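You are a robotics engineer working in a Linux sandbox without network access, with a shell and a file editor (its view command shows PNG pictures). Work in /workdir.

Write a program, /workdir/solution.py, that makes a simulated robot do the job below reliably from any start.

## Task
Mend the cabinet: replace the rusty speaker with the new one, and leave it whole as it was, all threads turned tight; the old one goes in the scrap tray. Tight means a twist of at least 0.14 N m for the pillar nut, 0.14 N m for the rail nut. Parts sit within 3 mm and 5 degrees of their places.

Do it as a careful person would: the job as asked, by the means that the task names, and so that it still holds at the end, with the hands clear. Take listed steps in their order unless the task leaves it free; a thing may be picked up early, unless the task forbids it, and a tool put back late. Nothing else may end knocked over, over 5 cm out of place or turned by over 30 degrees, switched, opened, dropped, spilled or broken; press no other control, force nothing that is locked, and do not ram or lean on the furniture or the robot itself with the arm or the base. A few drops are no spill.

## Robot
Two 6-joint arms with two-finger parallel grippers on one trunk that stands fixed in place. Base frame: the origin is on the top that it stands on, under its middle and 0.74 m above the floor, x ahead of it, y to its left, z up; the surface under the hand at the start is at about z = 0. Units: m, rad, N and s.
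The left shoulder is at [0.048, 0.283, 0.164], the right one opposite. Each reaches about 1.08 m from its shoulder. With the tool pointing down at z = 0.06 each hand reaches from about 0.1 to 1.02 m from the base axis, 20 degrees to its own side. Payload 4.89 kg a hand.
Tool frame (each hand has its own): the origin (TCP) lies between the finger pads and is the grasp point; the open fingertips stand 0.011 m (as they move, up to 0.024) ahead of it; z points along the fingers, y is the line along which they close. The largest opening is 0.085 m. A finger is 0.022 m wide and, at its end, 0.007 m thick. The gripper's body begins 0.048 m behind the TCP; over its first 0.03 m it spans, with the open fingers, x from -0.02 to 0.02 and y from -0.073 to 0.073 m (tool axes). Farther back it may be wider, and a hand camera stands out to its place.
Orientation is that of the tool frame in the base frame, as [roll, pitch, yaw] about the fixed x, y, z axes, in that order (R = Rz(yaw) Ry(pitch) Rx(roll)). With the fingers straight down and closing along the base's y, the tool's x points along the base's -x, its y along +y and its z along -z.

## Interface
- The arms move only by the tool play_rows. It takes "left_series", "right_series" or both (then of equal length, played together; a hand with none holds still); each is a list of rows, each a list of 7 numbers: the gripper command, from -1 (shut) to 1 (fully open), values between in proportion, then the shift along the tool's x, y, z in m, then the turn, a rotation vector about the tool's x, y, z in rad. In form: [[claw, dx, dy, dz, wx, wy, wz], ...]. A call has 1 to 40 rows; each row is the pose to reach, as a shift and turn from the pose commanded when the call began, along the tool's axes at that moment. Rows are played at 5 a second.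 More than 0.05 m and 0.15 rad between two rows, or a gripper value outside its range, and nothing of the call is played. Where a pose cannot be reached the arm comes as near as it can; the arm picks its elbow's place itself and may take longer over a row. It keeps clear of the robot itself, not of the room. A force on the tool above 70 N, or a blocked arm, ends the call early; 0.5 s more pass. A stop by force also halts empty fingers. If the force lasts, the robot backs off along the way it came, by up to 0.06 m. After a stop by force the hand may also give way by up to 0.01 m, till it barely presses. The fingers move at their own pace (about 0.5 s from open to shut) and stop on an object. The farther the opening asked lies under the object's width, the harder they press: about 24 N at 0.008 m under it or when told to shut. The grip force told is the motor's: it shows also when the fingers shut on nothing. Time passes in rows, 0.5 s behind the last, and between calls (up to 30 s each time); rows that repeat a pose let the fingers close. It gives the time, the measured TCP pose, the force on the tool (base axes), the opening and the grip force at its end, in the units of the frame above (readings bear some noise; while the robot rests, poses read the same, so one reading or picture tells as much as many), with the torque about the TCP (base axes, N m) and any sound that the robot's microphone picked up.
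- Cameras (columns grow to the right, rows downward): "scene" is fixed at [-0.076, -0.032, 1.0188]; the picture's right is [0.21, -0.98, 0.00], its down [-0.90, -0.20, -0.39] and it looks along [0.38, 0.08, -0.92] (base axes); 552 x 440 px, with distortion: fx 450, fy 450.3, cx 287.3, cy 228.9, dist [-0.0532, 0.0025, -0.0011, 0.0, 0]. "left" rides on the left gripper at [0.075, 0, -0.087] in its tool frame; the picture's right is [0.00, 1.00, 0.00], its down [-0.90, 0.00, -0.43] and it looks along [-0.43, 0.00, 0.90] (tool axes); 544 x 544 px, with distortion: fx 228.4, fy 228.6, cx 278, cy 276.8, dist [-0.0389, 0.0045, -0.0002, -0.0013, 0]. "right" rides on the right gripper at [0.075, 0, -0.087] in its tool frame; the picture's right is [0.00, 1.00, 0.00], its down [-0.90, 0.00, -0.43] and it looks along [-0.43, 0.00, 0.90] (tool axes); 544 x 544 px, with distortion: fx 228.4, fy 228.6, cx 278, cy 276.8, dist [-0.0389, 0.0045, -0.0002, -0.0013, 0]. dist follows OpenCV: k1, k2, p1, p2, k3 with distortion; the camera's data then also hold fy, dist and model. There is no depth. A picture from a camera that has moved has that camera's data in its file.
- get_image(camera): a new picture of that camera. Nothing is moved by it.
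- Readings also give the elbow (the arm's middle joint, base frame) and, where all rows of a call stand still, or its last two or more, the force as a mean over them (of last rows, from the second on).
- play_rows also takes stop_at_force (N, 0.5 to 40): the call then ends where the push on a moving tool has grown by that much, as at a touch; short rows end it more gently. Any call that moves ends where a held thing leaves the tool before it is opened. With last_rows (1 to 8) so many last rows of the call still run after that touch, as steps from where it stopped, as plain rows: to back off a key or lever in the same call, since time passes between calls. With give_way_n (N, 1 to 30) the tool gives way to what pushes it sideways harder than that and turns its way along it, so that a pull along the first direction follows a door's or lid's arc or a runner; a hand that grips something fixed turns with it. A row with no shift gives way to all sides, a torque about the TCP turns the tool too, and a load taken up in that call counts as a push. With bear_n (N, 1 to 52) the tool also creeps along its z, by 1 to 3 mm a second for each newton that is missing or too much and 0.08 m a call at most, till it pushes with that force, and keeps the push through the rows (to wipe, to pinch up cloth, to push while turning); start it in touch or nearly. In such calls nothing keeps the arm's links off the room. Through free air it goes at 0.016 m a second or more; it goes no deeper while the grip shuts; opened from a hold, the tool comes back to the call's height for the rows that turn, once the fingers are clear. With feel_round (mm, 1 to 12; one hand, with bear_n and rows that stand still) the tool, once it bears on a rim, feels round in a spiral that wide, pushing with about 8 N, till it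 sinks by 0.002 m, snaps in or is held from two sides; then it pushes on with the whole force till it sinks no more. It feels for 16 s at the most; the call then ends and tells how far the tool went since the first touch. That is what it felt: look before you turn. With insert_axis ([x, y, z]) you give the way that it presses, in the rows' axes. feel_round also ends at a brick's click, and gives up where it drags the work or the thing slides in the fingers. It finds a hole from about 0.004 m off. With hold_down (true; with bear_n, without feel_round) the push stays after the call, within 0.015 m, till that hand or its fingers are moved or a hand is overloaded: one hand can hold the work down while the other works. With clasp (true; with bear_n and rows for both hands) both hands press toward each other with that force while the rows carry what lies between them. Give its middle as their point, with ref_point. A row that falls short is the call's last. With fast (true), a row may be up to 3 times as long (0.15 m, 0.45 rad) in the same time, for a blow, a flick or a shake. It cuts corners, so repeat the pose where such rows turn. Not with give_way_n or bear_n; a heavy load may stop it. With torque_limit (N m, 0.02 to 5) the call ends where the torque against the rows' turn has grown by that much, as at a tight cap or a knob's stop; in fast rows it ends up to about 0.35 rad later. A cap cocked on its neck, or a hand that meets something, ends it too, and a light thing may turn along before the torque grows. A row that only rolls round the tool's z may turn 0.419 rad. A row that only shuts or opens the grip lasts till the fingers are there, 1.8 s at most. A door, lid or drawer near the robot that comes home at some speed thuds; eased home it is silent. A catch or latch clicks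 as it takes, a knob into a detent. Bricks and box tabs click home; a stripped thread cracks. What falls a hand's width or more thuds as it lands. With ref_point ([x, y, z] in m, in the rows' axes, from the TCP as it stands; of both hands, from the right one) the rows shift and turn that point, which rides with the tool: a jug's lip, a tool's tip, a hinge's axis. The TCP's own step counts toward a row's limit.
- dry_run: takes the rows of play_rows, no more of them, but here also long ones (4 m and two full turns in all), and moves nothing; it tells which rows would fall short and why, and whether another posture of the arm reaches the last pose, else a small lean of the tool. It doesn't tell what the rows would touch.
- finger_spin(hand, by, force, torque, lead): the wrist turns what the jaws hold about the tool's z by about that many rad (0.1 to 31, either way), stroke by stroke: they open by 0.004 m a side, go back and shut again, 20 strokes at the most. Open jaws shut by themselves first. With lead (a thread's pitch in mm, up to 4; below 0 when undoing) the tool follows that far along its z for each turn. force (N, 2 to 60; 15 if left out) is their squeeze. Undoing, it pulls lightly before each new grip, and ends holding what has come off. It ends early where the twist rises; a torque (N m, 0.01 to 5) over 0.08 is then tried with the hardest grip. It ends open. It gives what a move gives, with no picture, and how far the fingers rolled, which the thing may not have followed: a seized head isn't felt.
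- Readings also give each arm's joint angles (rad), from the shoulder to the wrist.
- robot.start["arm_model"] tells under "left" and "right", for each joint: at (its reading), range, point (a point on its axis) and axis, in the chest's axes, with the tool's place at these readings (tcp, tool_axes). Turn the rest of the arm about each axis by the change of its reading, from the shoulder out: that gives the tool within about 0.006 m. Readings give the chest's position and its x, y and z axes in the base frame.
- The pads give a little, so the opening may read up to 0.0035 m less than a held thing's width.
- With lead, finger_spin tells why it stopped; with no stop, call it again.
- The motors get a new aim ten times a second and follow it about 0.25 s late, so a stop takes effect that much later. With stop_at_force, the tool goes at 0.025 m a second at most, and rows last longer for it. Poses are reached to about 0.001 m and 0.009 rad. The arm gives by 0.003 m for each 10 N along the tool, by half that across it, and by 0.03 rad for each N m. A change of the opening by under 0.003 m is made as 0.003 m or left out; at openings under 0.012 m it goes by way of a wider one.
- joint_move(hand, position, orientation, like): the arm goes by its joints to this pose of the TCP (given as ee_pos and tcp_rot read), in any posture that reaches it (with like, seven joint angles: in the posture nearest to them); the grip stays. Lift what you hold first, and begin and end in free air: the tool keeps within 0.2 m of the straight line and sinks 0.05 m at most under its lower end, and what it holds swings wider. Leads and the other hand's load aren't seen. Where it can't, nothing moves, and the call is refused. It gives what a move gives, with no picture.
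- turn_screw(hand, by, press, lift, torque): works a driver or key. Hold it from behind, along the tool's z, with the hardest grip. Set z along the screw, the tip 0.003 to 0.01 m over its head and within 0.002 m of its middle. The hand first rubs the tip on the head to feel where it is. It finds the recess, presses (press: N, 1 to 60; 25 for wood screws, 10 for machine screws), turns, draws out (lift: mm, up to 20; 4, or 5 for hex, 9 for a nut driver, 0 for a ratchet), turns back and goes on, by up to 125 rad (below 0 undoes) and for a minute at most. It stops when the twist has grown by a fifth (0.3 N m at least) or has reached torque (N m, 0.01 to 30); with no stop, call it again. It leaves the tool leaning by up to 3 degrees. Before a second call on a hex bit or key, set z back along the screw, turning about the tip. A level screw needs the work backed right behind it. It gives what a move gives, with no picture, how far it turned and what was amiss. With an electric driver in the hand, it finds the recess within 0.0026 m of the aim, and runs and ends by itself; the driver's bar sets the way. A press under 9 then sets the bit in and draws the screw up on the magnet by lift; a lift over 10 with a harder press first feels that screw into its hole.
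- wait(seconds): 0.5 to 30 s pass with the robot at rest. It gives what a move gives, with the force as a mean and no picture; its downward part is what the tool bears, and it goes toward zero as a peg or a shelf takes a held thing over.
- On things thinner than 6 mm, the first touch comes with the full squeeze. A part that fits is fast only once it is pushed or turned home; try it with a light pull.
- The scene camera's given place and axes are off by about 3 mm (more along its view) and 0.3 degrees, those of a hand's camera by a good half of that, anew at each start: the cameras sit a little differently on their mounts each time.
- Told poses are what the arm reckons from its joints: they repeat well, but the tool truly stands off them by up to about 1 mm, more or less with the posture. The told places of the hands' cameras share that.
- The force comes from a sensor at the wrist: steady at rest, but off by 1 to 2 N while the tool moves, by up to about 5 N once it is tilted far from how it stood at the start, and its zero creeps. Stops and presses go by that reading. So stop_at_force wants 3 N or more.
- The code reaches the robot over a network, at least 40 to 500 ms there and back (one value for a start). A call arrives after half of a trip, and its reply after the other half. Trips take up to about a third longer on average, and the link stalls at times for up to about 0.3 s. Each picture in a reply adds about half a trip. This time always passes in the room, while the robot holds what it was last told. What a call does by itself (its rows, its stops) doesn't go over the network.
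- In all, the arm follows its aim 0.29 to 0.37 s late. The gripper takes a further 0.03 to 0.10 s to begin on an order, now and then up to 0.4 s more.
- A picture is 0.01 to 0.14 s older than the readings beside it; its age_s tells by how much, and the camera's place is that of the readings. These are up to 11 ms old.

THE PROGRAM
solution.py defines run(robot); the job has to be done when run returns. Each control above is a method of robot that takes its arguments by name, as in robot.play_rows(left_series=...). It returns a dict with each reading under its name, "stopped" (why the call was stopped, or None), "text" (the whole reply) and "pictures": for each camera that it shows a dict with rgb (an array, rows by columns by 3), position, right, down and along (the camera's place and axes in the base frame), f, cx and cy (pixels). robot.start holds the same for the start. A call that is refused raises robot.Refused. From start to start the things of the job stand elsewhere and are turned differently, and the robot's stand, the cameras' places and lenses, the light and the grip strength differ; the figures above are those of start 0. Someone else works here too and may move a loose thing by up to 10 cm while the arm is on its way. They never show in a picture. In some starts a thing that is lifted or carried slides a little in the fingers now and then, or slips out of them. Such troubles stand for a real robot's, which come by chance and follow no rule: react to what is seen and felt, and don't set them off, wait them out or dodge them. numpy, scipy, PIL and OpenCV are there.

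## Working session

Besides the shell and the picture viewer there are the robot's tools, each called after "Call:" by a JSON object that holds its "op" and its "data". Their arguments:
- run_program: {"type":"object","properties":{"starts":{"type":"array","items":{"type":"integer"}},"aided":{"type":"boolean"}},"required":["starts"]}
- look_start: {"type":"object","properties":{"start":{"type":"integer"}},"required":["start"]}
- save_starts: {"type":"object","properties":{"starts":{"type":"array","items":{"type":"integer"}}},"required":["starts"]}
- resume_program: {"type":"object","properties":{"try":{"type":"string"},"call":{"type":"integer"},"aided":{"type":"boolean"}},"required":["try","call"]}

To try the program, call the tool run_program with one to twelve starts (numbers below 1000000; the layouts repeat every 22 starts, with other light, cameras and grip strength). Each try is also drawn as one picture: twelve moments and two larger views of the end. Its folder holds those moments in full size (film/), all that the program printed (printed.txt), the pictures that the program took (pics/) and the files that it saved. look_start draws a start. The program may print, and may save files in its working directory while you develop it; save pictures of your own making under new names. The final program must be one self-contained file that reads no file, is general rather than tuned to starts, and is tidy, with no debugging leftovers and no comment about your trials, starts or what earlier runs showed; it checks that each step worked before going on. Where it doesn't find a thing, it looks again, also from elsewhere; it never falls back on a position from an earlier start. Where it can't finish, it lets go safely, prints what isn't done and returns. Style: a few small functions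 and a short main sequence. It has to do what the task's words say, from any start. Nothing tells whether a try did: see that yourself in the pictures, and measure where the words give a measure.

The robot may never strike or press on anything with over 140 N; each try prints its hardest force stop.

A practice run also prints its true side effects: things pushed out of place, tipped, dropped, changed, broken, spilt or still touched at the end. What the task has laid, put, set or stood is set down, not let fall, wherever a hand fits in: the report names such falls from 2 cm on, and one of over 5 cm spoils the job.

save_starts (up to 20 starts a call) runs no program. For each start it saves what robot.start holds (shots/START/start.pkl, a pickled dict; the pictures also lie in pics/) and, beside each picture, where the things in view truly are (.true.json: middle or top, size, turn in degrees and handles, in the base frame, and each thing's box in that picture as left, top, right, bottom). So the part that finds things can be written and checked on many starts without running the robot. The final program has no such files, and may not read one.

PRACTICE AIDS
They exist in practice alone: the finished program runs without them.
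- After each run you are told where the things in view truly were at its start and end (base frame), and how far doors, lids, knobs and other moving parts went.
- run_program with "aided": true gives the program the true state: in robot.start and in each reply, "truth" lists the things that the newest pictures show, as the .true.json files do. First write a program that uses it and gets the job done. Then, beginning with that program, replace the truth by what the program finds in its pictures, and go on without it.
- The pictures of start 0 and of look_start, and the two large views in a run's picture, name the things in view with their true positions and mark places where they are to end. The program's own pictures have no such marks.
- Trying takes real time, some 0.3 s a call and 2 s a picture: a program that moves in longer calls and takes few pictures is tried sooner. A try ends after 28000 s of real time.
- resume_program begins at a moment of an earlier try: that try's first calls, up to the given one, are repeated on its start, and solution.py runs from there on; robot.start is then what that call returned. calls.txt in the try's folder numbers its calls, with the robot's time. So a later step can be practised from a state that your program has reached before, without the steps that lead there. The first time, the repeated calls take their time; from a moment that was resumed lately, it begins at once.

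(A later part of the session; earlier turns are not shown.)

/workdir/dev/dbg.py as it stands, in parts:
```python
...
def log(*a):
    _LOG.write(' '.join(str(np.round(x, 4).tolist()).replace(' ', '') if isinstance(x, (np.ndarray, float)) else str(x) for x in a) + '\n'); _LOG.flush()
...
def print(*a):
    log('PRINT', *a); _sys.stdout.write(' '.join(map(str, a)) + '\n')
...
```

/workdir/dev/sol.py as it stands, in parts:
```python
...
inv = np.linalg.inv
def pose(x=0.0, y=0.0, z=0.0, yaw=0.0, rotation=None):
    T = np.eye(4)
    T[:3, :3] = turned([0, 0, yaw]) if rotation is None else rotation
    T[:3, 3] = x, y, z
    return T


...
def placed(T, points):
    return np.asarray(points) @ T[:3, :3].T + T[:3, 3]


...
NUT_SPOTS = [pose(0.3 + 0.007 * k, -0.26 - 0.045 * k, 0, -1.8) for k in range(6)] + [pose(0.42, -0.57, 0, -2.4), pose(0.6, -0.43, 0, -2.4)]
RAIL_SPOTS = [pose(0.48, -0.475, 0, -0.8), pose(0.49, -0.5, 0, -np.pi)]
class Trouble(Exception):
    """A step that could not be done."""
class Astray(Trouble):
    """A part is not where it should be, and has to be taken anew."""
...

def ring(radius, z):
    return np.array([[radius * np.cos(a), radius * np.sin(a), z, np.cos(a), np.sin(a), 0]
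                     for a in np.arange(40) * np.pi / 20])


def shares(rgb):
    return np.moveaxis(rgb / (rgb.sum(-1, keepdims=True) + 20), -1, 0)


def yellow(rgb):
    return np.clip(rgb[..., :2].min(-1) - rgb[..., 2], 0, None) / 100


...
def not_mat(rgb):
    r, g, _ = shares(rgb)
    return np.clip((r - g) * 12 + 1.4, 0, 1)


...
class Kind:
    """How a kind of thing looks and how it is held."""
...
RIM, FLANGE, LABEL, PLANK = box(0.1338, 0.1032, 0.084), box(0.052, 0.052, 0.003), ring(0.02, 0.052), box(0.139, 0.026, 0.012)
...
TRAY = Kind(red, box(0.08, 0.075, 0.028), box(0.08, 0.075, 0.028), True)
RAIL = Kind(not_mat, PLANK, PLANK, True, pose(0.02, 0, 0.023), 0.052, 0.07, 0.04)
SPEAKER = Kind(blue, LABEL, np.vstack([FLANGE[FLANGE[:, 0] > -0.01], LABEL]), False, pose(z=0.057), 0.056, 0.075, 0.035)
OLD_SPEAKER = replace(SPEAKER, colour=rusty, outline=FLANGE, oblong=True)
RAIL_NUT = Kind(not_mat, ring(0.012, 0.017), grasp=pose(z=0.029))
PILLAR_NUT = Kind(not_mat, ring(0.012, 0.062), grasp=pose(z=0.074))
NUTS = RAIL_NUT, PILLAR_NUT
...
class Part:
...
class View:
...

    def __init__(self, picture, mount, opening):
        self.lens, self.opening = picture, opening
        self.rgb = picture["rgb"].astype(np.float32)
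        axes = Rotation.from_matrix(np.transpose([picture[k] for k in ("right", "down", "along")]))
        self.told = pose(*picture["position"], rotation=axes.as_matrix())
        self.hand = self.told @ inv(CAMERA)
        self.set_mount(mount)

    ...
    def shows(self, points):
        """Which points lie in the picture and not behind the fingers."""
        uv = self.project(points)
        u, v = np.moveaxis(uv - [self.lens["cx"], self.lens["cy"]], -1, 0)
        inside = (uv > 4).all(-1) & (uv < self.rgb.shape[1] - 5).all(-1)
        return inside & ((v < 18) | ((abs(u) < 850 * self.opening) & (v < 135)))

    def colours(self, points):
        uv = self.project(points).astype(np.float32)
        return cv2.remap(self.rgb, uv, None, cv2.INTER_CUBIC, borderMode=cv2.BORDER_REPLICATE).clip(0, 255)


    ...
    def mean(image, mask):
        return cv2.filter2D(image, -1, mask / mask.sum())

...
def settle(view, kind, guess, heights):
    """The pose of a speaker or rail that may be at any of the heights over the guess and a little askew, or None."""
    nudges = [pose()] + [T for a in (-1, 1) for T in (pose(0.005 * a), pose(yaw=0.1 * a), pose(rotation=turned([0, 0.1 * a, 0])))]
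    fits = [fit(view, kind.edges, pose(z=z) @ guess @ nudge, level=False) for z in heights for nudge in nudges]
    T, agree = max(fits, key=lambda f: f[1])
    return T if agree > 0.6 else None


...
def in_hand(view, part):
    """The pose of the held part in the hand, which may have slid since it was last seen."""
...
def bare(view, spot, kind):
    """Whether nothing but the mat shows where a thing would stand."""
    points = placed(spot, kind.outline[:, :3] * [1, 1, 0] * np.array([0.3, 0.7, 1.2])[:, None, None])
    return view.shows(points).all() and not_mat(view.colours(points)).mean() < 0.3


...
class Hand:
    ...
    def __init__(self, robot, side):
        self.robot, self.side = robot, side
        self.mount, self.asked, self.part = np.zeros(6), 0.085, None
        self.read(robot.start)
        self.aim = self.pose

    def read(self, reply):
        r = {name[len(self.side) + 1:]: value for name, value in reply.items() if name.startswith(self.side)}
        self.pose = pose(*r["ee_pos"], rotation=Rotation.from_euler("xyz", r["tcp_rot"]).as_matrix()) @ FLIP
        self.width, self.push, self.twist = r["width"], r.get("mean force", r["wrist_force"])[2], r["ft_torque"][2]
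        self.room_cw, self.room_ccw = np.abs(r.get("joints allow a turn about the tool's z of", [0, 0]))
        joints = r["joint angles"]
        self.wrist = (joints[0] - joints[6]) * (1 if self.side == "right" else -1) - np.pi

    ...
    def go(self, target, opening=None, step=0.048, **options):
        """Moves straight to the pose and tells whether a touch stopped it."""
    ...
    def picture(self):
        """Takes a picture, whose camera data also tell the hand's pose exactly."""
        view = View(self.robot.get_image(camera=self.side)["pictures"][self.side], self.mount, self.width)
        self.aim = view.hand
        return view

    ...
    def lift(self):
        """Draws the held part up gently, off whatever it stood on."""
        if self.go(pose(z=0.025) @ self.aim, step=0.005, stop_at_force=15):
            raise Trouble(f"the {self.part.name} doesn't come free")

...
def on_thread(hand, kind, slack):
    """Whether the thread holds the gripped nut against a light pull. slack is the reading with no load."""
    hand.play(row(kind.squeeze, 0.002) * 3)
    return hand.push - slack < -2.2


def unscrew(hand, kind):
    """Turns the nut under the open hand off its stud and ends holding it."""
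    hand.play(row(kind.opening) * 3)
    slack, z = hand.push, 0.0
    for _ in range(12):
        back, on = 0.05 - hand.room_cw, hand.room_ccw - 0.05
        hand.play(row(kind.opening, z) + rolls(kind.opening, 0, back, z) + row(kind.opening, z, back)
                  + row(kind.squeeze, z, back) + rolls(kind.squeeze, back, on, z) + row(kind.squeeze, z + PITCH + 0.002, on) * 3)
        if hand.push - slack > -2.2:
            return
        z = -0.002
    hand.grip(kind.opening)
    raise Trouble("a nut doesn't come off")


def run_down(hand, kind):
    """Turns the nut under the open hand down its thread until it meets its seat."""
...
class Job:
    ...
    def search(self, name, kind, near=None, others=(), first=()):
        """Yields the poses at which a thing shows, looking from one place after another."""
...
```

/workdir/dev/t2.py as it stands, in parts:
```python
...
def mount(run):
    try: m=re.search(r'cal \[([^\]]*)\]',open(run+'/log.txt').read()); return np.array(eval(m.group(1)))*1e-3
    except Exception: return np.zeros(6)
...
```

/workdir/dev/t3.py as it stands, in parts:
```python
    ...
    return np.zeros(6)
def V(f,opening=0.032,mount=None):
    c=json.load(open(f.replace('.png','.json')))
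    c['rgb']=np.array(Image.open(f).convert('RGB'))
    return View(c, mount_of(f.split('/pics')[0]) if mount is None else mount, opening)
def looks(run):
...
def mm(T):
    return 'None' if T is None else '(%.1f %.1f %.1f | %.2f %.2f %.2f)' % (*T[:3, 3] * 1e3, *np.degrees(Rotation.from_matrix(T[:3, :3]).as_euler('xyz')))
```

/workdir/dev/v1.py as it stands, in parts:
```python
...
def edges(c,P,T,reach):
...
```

View /tmp/m.png

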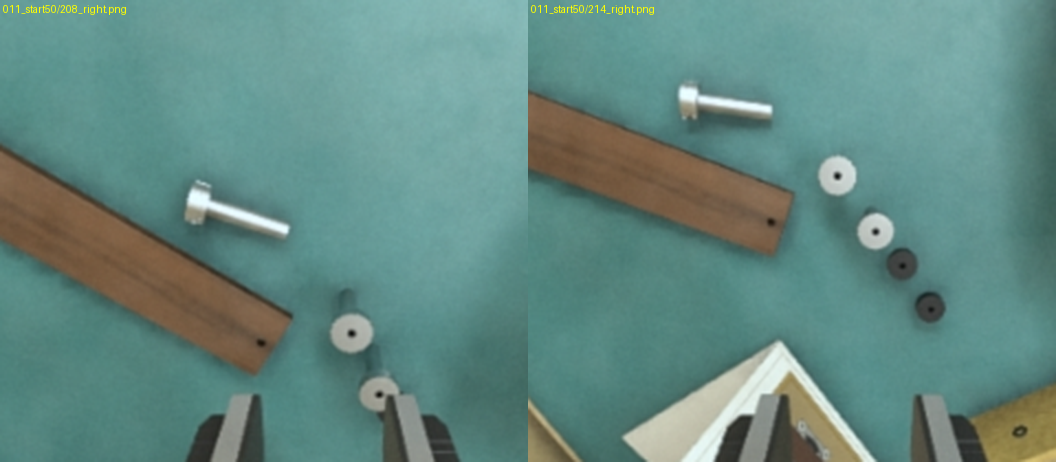

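```bash
cd /workdir && cat > dev/ed.py <<'E'
class Ed:
    def __init__(s,f='/workdir/dev/sol.py'): s.f=f; s.s=open(f).read()
    def rep(s,a,b):
        assert s.s.count(a)==1,(s.s.count(a),a)
        s.s=s.s.replace(a,b)
    def between(s,a,b,new):
        assert s.s.count(a)==1,(s.s.count(a),a)
        i=s.s.index(a); j=s.s.index(b,i+1)
        s.s=s.s[:i]+new+s.s[j:]
    def save(s): open(s.f,'w').write(s.s)
E
python3 - <<'E'
import sys; sys.path.insert(0,'dev')
from ed import Ed
e=Ed()
e.rep('''def ring(radius, z):
    return np.array([[radius * np.cos(a), radius * np.sin(a), z, np.cos(a), np.sin(a), 0]
                     for a in np.arange(40) * np.pi / 20])''','''def ring(radius, z, x=0.0, n=40):
    return np.array([[x + radius * np.cos(a), radius * np.sin(a), z, np.cos(a), np.sin(a), 0]
                     for a in np.arange(n) * 2 * np.pi / n])''')
e.rep("RAIL = Kind(not_mat, PLANK, PLANK, True,","RAIL = Kind(not_mat, PLANK, np.vstack([PLANK, ring(0.003, 0.012, 0.129, 12), ring(0.003, 0.012, -0.129, 12)]),\n            True,")
e.rep("grasp=pose(z=0.029))","grasp=pose(z=0.027))")
e.rep("grasp=pose(z=0.074))","grasp=pose(z=0.066))")
e.rep('''def yellow(rgb):''','''def white_balance(rgb):
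    """The gains that give the mat, the greenest thing in a picture, its plain colour."""
    r, g, _ = shares(rgb)
    mat = np.median(rgb[r - g < np.percentile(r - g, 8)], 0)
    return np.float32(mat[1] / mat * [0.66, 1, 0.93])


def yellow(rgb):''')
e.rep('''    def __init__(self, picture, mount, opening):
        self.lens, self.opening = picture, opening
        self.rgb = picture["rgb"].astype(np.float32)''','''    def __init__(self, picture, mount, gains, opening):
        self.lens, self.opening = picture, opening
        self.rgb = picture["rgb"] * gains''')
e.rep("self.mount, self.width)","self.mount, self.gains, self.width)")
e.rep('''        self.read(robot.start)
''','''        self.gains = white_balance(robot.start["pictures"][side]["rgb"].astype(float))
        self.read(robot.start)
''')
e.rep("not_mat(view.colours(points)).mean() < 0.3","not_mat(view.colours(points)).mean() < 0.45")
e.rep("key=lambda f: f[1])\n    return T if agree > 0.6","key=lambda f: f[1] * view.shows(placed(f[0], kind.edges[:, :3])).sum())\n    return T if agree > 0.6")
e.rep('''        if hand.push - slack > -2.2:
            return
        z = -0.002
''','''        z = -0.002
        if hand.push - slack > -2.2:
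            if not on_thread(hand, kind, slack):
                return
            z = -0.004
''')
e.rep('''        if self.go(pose(z=0.025) @ self.aim, step=0.005, stop_at_force=15):
            raise Trouble(''','''        start = self.aim
        if self.go(pose(z=0.025) @ start, step=0.005, stop_at_force=6 if self.part.kind in NUTS else 15):
            self.go(start)
            raise Astray(''')
e.save()
e=Ed('dev/t3.py')
e.rep("else mount, opening)","else mount, white_balance(np.array(Image.open(f.split('/pics')[0]+'/pics/000_right.png').convert('RGB')).astype(float)) if gains is None else gains, opening)")
e.rep("mount=None):","mount=None,gains=None):")
e.save()
E
cat > /tmp/a.py <<'E'
import sys; sys.path.insert(0,'/workdir/dev')
from t3 import *
import time
for run in ['runs/011_start48','runs/011_start47','runs/010_start42','runs/010_start46','runs/009_start26']:
    for f,l,fl,w in looks(run):
        if 0.05<w<0.054:
            v=V(f,w); 
            out=[]
            for dx in (0,0.004,-0.004):
                p=Part('r',RAIL,held=pose(dx)@inv(RAIL.grasp)); t=time.time(); out.append(mm(in_hand(v,p)))
            print(f[5:],l.split()[1][-22:],*out,'%.2f'%(time.time()-t))
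E
python3 /tmp/a.py
```

```text
011_start48/pics/107_right.png set_down.look.picture (-19.6 -0.2 -24.5 | -0.14 0.35 0.06) (-19.7 -0.2 -24.6 | -0.03 0.29 0.05) (-19.6 -0.2 -24.3 | -0.13 0.48 0.04) 0.47
011_start48/pics/128_right.png set_down.look.picture (-19.9 -0.2 -24.2 | -0.08 0.28 -0.01) (-20.0 -0.2 -24.6 | -0.05 0.05 -0.00) (-19.9 -0.2 -24.2 | -0.14 0.28 -0.01) 0.31
011_start47/pics/108_right.png set_down.look.picture (-20.3 -0.4 -22.6 | -0.18 0.48 0.08) (-20.3 -0.4 -22.6 | -0.14 0.46 0.08) (-20.3 -0.4 -22.6 | -0.19 0.47 0.08) 0.34
011_start47/pics/520_right.png d_cabinet.look.picture (-20.5 -0.4 -23.5 | -0.23 0.11 0.10) (-20.6 -0.4 -23.5 | -0.25 0.09 0.10) (-20.6 -0.4 -23.6 | -0.19 0.03 0.11) 0.33
011_start47/pics/522_right.png line_up.look.picture (-20.5 -0.5 -24.1 | -0.02 -0.16 0.19) (-20.5 -0.5 -24.1 | -0.03 -0.09 0.18) (-20.5 -0.5 -24.1 | -0.01 -0.16 0.19) 0.33
011_start47/pics/524_right.png line_up.look.picture (-20.5 -0.6 -24.3 | -0.06 -0.26 0.19) (-20.5 -0.5 -24.1 | 0.09 -0.17 0.18) (-20.5 -0.5 -24.0 | 0.13 -0.11 0.18) 0.32
011_start47/pics/526_right.png line_up.look.picture (-20.5 -0.6 -24.4 | -0.03 -0.30 0.19) (-20.5 -0.5 -24.2 | 0.03 -0.19 0.18) (-20.5 -0.5 -23.9 | 0.14 -0.06 0.16) 0.33
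011_start47/pics/528_right.png line_up.look.picture (-20.5 -0.6 -24.4 | -0.11 -0.34 0.19) (-20.4 -0.6 -24.2 | -0.05 -0.18 0.18) (-20.5 -0.5 -24.2 | -0.03 -0.23 0.18) 0.33
011_start47/pics/531_right.png ver_studs.look.picture (-20.3 -0.5 -23.4 | 0.06 0.72 0.04) (-20.2 -0.5 -23.0 | 0.08 0.92 0.06) (-20.2 -0.5 -23.1 | 0.03 0.89 0.06) 0.33
010_start42/pics/100_right.png park.set_down.look (-20.4 -0.3 -23.4 | -0.38 -0.12 0.06) (-20.4 -0.3 -23.2 | -0.29 0.00 0.07) (-20.4 -0.3 -23.3 | -0.38 -0.08 0.06) 0.31
010_start42/pics/511_right.png tuds.find_cabinet.look (-19.9 -0.3 -24.4 | -0.17 -0.11 -0.02) (-19.9 -0.3 -24.3 | -0.46 -0.10 -0.02) (-19.9 -0.2 -24.1 | -0.25 0.07 -0.03) 0.36
010_start42/pics/513_right.png ver_studs.line_up.look (-19.9 -0.3 -24.4 | -0.19 -0.07 0.01) (-19.8 -0.3 -24.1 | -0.23 0.08 -0.02) (-19.8 -0.3 -24.4 | -0.29 -0.07 0.01) 0.38
010_start42/pics/515_right.png ver_studs.line_up.look (-19.8 -0.3 -24.2 | -0.25 -0.02 0.00) (-19.8 -0.3 -24.3 | -0.09 -0.06 -0.01) (-19.8 -0.3 -24.3 | -0.14 -0.06 -0.01) 0.34
010_start42/pics/517_right.png ver_studs.line_up.look (-19.9 -0.3 -24.4 | -0.24 -0.10 0.03) (-19.8 -0.4 -24.5 | -0.24 -0.16 0.04) (-19.8 -0.4 -24.5 | -0.27 -0.16 0.04) 0.32
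010_start42/pics/519_right.png in.put_over_studs.look (-19.9 -0.3 -24.4 | -0.10 -0.11 0.02) (-19.9 -0.3 -24.4 | -0.13 -0.10 0.01) (-19.9 -0.3 -24.4 | -0.08 -0.09 0.02) 0.31
010_start46/pics/101_right.png park.set_down.look (-20.3 -0.2 -23.3 | 0.06 0.25 0.05) (-20.2 -0.2 -23.4 | 0.08 0.22 0.05) (-20.3 -0.2 -23.4 | 0.14 0.21 0.05) 0.34
010_start46/pics/498_right.png tuds.find_cabinet.look (-21.0 -0.2 -23.4 | -0.23 -0.24 -0.09) (-20.9 -0.2 -23.4 | -0.45 -0.16 -0.09) (-20.9 -0.2 -23.1 | -0.24 -0.09 -0.09) 0.34
010_start46/pics/500_right.png ver_studs.line_up.look (-20.5 -0.2 -28.4 | -0.08 -3.13 -0.04) (-20.5 -0.2 -28.3 | -0.12 -3.07 -0.05) (-20.6 -0.2 -28.2 | -0.17 -3.08 -0.05) 0.36
010_start46/pics/502_right.png ver_studs.line_up.look (-20.4 -0.2 -28.4 | -0.22 -3.03 -0.04) (-20.4 -0.2 -28.5 | -0.21 -3.05 -0.03) (-20.4 -0.2 -28.3 | -0.19 -2.99 -0.04) 0.35
010_start46/pics/504_right.png ver_studs.line_up.look (-20.4 -0.2 -28.4 | 0.08 -3.06 -0.04) (-20.4 -0.2 -28.4 | -0.02 -3.07 -0.03) (-20.4 -0.2 -28.4 | 0.06 -3.06 -0.04) 0.33
010_start46/pics/506_right.png in.put_over_studs.look (-20.4 -0.2 -28.5 | 0.18 -3.15 -0.02) (-20.5 -0.2 -28.3 | 0.12 -3.07 -0.03) (-20.5 -0.2 -28.3 | 0.20 -3.07 -0.02) 0.35
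009_start26/pics/099_right.png park.set_down.look (-18.8 0.1 -23.3 | -0.16 -0.54 -0.14) (-18.8 0.1 -23.3 | -0.17 -0.53 -0.13) (-18.8 0.1 -23.3 | -0.17 -0.54 -0.14) 0.35
009_start26/pics/496_right.png tuds.find_cabinet.look (-20.9 0.5 -21.6 | -1.04 0.94 -0.38) (-20.8 0.4 -21.7 | -1.11 0.94 -0.37) (-20.9 0.4 -21.7 | -1.09 0.87 -0.34) 0.31
009_start26/pics/498_right.png ver_studs.line_up.look (-21.0 0.2 -22.9 | -0.61 0.20 -0.15) (-21.0 0.2 -23.4 | -0.47 -0.04 -0.14) (-21.0 0.2 -23.0 | -0.60 0.12 -0.14) 0.32
009_start26/pics/500_right.png ver_studs.line_up.look (-20.9 0.2 -23.0 | -0.73 0.17 -0.15) (-21.0 0.2 -23.1 | -0.63 0.09 -0.13) (-20.9 0.2 -23.0 | -0.79 0.18 -0.15) 0.33
009_start26/pics/502_right.png ver_studs.line_up.look (-21.0 0.2 -23.1 | -0.64 0.10 -0.14) (-21.0 0.1 -23.3 | -0.50 0.01 -0.13) (-21.0 0.2 -23.1 | -0.62 0.07 -0.14) 0.31
009_start26/pics/504_right.png ver_studs.line_up.look (-21.0 0.2 -22.8 | -0.64 0.23 -0.18) (-20.9 0.2 -22.9 | -0.70 0.24 -0.18) (-21.0 0.2 -23.1 | -0.67 0.10 -0.14) 0.31
009_start26/pics/507_right.png in.put_over_studs.look (-20.9 -0.0 -22.8 | -0.54 2.30 -0.09) (-20.9 -0.0 -22.7 | -0.54 2.36 -0.10) (-21.1 -0.4 -24.7 | 0.08 1.14 0.20) 0.32
009_start26/pics/511_right.png tuds.find_cabinet.look (-21.2 0.1 -22.1 | -0.77 2.34 -0.10) (-21.2 0.1 -22.2 | -0.77 2.31 -0.11) (-21.2 0.1 -22.5 | -0.61 2.12 -0.08) 0.33
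009_start26/pics/513_right.png ver_studs.line_up.look (-21.3 0.1 -22.6 | -0.63 2.02 -0.08) (-21.2 0.2 -22.0 | -0.67 2.37 -0.13) (-21.3 0.1 -22.5 | -0.65 2.09 -0.09) 0.41
009_start26/pics/515_right.png ver_studs.line_up.look (-21.2 0.2 -22.1 | -0.68 2.32 -0.13) (-21.2 -0.1 -23.3 | -0.40 1.77 0.04) (-21.3 0.2 -22.2 | -0.59 2.22 -0.11) 0.38
009_start26/pics/517_right.png ver_studs.line_up.look (-21.2 0.2 -22.0 | -0.69 2.38 -0.12) (-21.2 0.1 -22.1 | -0.70 2.35 -0.11) (-21.2 0.2 -22.0 | -0.76 2.37 -0.12) 0.45
009_start26/pics/519_right.png ver_studs.line_up.look (-21.2 0.2 -22.0 | -0.66 2.42 -0.14) (-21.1 0.2 -22.0 | -0.64 2.44 -0.14) (-21.2 0.1 -22.2 | -0.57 2.26 -0.11) 0.31
009_start26/pics/521_right.png in.put_over_studs.look (-21.1 0.3 -21.8 | -0.62 2.55 -0.18) (-21.1 0.3 -21.8 | -0.65 2.56 -0.18) (-21.3 0.2 -22.5 | -0.65 2.08 -0.15) 0.32
```

```bash
cd /workdir && sed -i 's/^        for _ in range(4):\n            if self.put_over/XX/' dev/sol.py && python3 - <<'E'
import sys; sys.path.insert(0,'dev')
from ed import Ed
e=Ed()
e.rep('''        for _ in range(4):
            if self.put_over''','''        for _ in range(3):
            if self.put_over''')
e.save()
E
cat > dev/mk.py <<'E'
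# usage: mk.py run expfile : builds solution.py that resumes with the survey's results of that run
import sys; sys.path.insert(0,'/workdir/dev')
from t3 import *
run,exp=sys.argv[1:3]
L=open(run+'/log.txt').read().split('\n')
i=[k for k,l in enumerate(L) if '= calibrate' in l][-1]
a=re.match(r'\s*= calibrate (\[[^\]]*\]) (.*)',L[i]); mount=np.array(json.loads(a.group(1)))/1e3; tops=np.array(json.loads(a.group(2)))/1e3
x,y,_,_,_,_,yaw=re.search(r'\((.*)\)',L[i+1]).group(1).split()
rgb=np.array(Image.open(run+'/pics/000_right.png').convert('RGB')).astype(float)
g=white_balance(rgb)
head=f'''
def resumed(robot):
    robot.start = dict(robot.start, pictures={{s: dict(rgb=np.random.rand(9, 9, 3) + 99) for s in ('left', 'right')}})
    for k, v in dict(left_ee_pos=[0, 0, 0]).items(): robot.start.setdefault(k, v)
    job = Job(robot)
    job.hand.gains, job.hand.mount = np.float32({g.tolist()}), np.array({mount.tolist()})
    tops = np.array({tops.tolist()})
    along = tops[0] + tops[1] - tops[2] - tops[3]
    job.cabinet = pose(*tops.mean(0)[:2], 0, np.arctan2(along[1], along[0]))
    job.rim = pose({float(x)/1e3}, {float(y)/1e3}, 0, np.radians({yaw}))
    job.rim_to_cabinet = inv(job.rim) @ job.cabinet
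    job.hand.asked = job.hand.width
    return job
def parked(job, parts):
    for nut, spot in zip(job.rail_nuts + job.pillar_nuts, NUT_SPOTS):
        if nut in parts: nut.at, nut.loose = spot, True
    if job.rail in parts: job.rail.at = RAIL_SPOTS[0]
'''
open('/workdir/solution.py','w').write(open('/workdir/dev/sol.py').read()+open('/workdir/dev/dbg.py').read()+head+open(exp).read())
E
grep -n "fasten\|pick_up.look\|scrap\|note_term" runs/011_start47/log.txt | cut -c1-90 | head -20; grep -n "free_spot" runs/011_start47/log.txt | cut -c1-60
```

```text
6:6 search.look.picture LOOK practice [231,-25,54] y-72 t0; new spea [45,247,26] y-67 t0; 
323:216 scrap.look.picture LOOK rusty sp [242,248,75] y-90 t0
351:228 pick_up.look.picture LOOK 
395:250 fasten.look.picture LOOK new spea [219,-29,42] y-72 t0
407:256 pick_up.look.picture LOOK 
442:277 fasten.look.picture LOOK pillar n [271,-56,55] y-72 t0
444:278 fasten.go.play t654 [270.5,-55.5,97.4] q-2.82 F [0.0,-0.7,-0.1] T [0.11,0.0,0.03] 
445:279 fasten.run_down.play t658 [270.7,-55.6,97.2] q0.32 F [0.8,-2.7,0.1] T [0.0,-0.04,0
447:281 fasten.run_down.play t667 [270.7,-55.7,96.4] q0.12 F [0.0,-1.4,0.1] T [0.15,-0.01,
449:283 fasten.run_down.play t676 [270.9,-55.6,95.8] q0.08 F [0.1,-0.9,-0.2] T [0.1,-0.02,
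451:285 fasten.run_down.play t686 [270.5,-56.0,95.3] q0.22 F [0.0,-0.6,0.8] T [0.1,0.03,0.
453:287 fasten.run_down.play t695 [270.6,-56.0,94.5] q0.18 F [0.5,-1.3,-0.1] T [0.14,0.06,
455:289 fasten.run_down.play t704 [270.9,-55.9,94.0] q0.14 F [0.0,-3.5,0.5] T [0.08,-0.03,
457:291 fasten.run_down.play t713 [270.8,-55.9,93.4] q0.11 F [-0.7,-1.5,2.7] T [0.0,-0.01,
459:293 fasten.tighten.play t717 [271.4,-55.9,93.0] q-3.28 F [0.0,-1.1,0.1] T [0.09,0.0,0.
460:294 fasten.tighten.play t718 [271.4,-55.9,93.0] q-3.38 F [-0.3,-1.2,0.1] T [0.13,-0.03
461:295 fasten.tighten.play t720 [271.4,-55.9,93.0] q-3.48 F [-0.3,-1.0,0.1] T [0.14,-0.02
462:296 fasten.tighten.play t721 [271.3,-55.9,93.0] q-3.58 F [-0.2,-1.1,0.2] T [0.16,0.02,
463:297 fasten.tighten.play t722 [271.3,-55.9,93.0] q-3.67 F [-0.2,-1.0,0.4] T [0.14,0.01,
466:300 fasten.roll.play t726 [271.2,-56.0,123.3] q-1.24 F [-0.2,-0.6,-0.5] T [0.09,-0.02,
37:16 free_spot.look.picture LOOK 
74:44 free_spot.look.picture LOOK 
112:72 free_spot.look.picture LOOK 
141:91 free_spot.look.picture LOOK 
180:119 free_spot.look.picture LOOK 
220:147 free_spot.look.picture LOOK 
261:175 free_spot.look.picture LOOK 
```

```bash
cd /workdir && ls && ls dev runs && wc -l dev/sol.py && cat dev/mk.py dev/dbg.py
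```

```text
dev
pics
runs
shots
solution.py
start0
tmp
dev:
act.py
ana.py
base.py
core.py
dbg.py
e1.py
e2.py
e3.py
e4.py
e5.py
ed.py
geo.py
mk.py
mont.py
see.py
sh.sh
sol.py
sol_v1.py
t1.py
t2.py
t3.py
t4.py
t5.py
t6.py
v1.py
v2.py

runs:
003_start0
004_start0
005_start10
005_start11
005_start13
005_start14
005_start18
005_start2
005_start20
005_start21
005_start3
005_start5
005_start7
005_start9
006_start0
006_start1
006_start2
006_start3
007_start1
008_start26
008_start28
008_start30
008_start34
009_start26
009_start28
009_start30
009_start34
010_start30
010_start40
010_start41
010_start42
010_start43
010_start44
010_start45
010_start46
011_start47
011_start48
011_start49
011_start50
817 dev/sol.py
# usage: mk.py run expfile : builds solution.py that resumes with the survey's results of that run
import sys; sys.path.insert(0,'/workdir/dev')
from t3 import *
run,exp=sys.argv[1:3]
L=open(run+'/log.txt').read().split('\n')
i=[k for k,l in enumerate(L) if '= calibrate' in l][-1]
a=re.match(r'\s*= calibrate (\[[^\]]*\]) (.*)',L[i]); mount=np.array(json.loads(a.group(1)))/1e3; tops=np.array(json.loads(a.group(2)))/1e3
x,y,_,_,_,_,yaw=re.search(r'\((.*)\)',L[i+1]).group(1).split()
rgb=np.array(Image.open(run+'/pics/000_right.png').convert('RGB')).astype(float)
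g=white_balance(rgb)
head=f'''
def resumed(robot):
    robot.start = dict(robot.start, pictures={{s: dict(rgb=np.random.rand(9, 9, 3) + 99) for s in ('left', 'right')}})
    for k, v in dict(left_ee_pos=[0, 0, 0]).items(): robot.start.setdefault(k, v)
    job = Job(robot)
    job.hand.gains, job.hand.mount = np.float32({g.tolist()}), np.array({mount.tolist()})
    tops = np.array({tops.tolist()})
    along = tops[0] + tops[1] - tops[2] - tops[3]
    job.cabinet = pose(*tops.mean(0)[:2], 0, np.arctan2(along[1], along[0]))
    job.rim = pose({float(x)/1e3}, {float(y)/1e3}, 0, np.radians({yaw}))
    job.rim_to_cabinet = inv(job.rim) @ job.cabinet
    job.hand.asked = job.hand.width
    return job
def parked(job, parts):
    for nut, spot in zip(job.rail_nuts + job.pillar_nuts, NUT_SPOTS):
        if nut in parts: nut.at, nut.loose = spot, True
    if job.rail in parts: job.rail.at = RAIL_SPOTS[0]
'''
open('/workdir/solution.py','w').write(open('/workdir/dev/sol.py').read()+open('/workdir/dev/dbg.py').read()+head+open(exp).read())


import sys as _sys
_LOG = open('log.txt', 'w')
def log(*a):
    _LOG.write(' '.join(str(np.round(x, 4).tolist()).replace(' ', '') if isinstance(x, (np.ndarray, float)) else str(x) for x in a) + '\n'); _LOG.flush()
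def mm(T):
    return '(%.1f %.1f %.1f | %.2f %.2f %.2f)' % (*T[:3, 3] * 1e3, *np.degrees(Rotation.from_matrix(T[:3, :3]).as_euler('xyz')))
def _who():
    f, names = _sys._getframe(2), []
    while f and f.f_code.co_name != 'run':
        names.append(f.f_code.co_name); f = f.f_back
    return '.'.join(n for n in names[::-1][-3:] if not n.startswith('_'))
class _Spy:
    def __init__(s, robot): s.r, s.start, s.n, s.truth, s.seen, s.Refused = robot, robot.start, 0, None, {}, robot.Refused
    def __getattr__(s, name):
        def call(**kw):
            r = getattr(s.r, name)(**kw); s.n += 1
            if name == 'get_image':
                s.truth = r.get('truth'); out = []
                for t in s.truth or []:
                    if 'centre' in t and t['name'] != 'leaflet':
                        k = (t['name'], tuple(t['centre']), t['yaw'], t['tilt'])
                        if k not in s.seen: s.seen[k] = 1; out.append('%s %s y%d t%d' % (t['name'][:8], (np.array(t['centre']) * 1e3).round().astype(int).tolist(), t['yaw'], t['tilt']))
                log(s.n, _who(), 'LOOK', '; '.join(out).replace(', ', ','))
            elif 'right_ee_pos' in r:
                g = lambda k: r['right_' + k]
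                extra = [l for l in r['text'].split('\n') if not l.startswith(('left', 'right', 'chest', 't:', 'head', 'stopped')) and l.strip()]
                log(s.n, _who(), 't%.0f' % r['t'], np.array(g('ee_pos')) * 1e3, 'q%.2f' % (g('joint angles')[0] - g('joint angles')[6] - np.pi), 'F', np.round(r.get('right_mean force', g('wrist_force')), 1), 'T', np.array(g('ft_torque')),
                    'w%.1f' % (g('width') * 1e3), 'g%.0f' % g('gripper_force'), {k: v for k, v in kw.items() if 'series' not in k} or '', (r['stopped'] or '').replace('stopped in row ','STOP').replace(' (right hand)','')[:48], [e[-60:] for e in extra] or '')
            return r
        return call
def _trace(name):
    f = globals()[name]
    def _g(*a, **k):
        r = f(*a, **k); show = lambda x: mm(x) if isinstance(x, np.ndarray) and x.shape == (4, 4) else (np.round(x * 1e3, 2).tolist() if isinstance(x, np.ndarray) else (round(float(x), 2) if isinstance(x, float) else x))
        log('    =', name, *([show(x) for x in r] if isinstance(r, tuple) else [show(r)])); return r
    globals()[name] = _g
for _n in ('settle', 'stands_at', 'refine', 'bore', 'in_hand', 'calibrate', 'bare', 'find'):
    if _n in globals(): _trace(_n)
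_fit = fit
_best = []
def fit(*a, **k):
    r = _fit(*a, **k)
    if k.get('level', True): log('    = fit', mm(r[0]), round(float(r[1]), 2))
    else: _best.append(round(float(r[1]), 2))
    return r
_settle = settle
def settle(*a):
    _best.clear(); r = _settle(*a); log('    = agree', sorted(set(_best))[::-1][:5]); return r
_run = run
def print(*a):
    log('PRINT', *a); _sys.stdout.write(' '.join(map(str, a)) + '\n')
def run(robot):
    _run(_Spy(robot))
```

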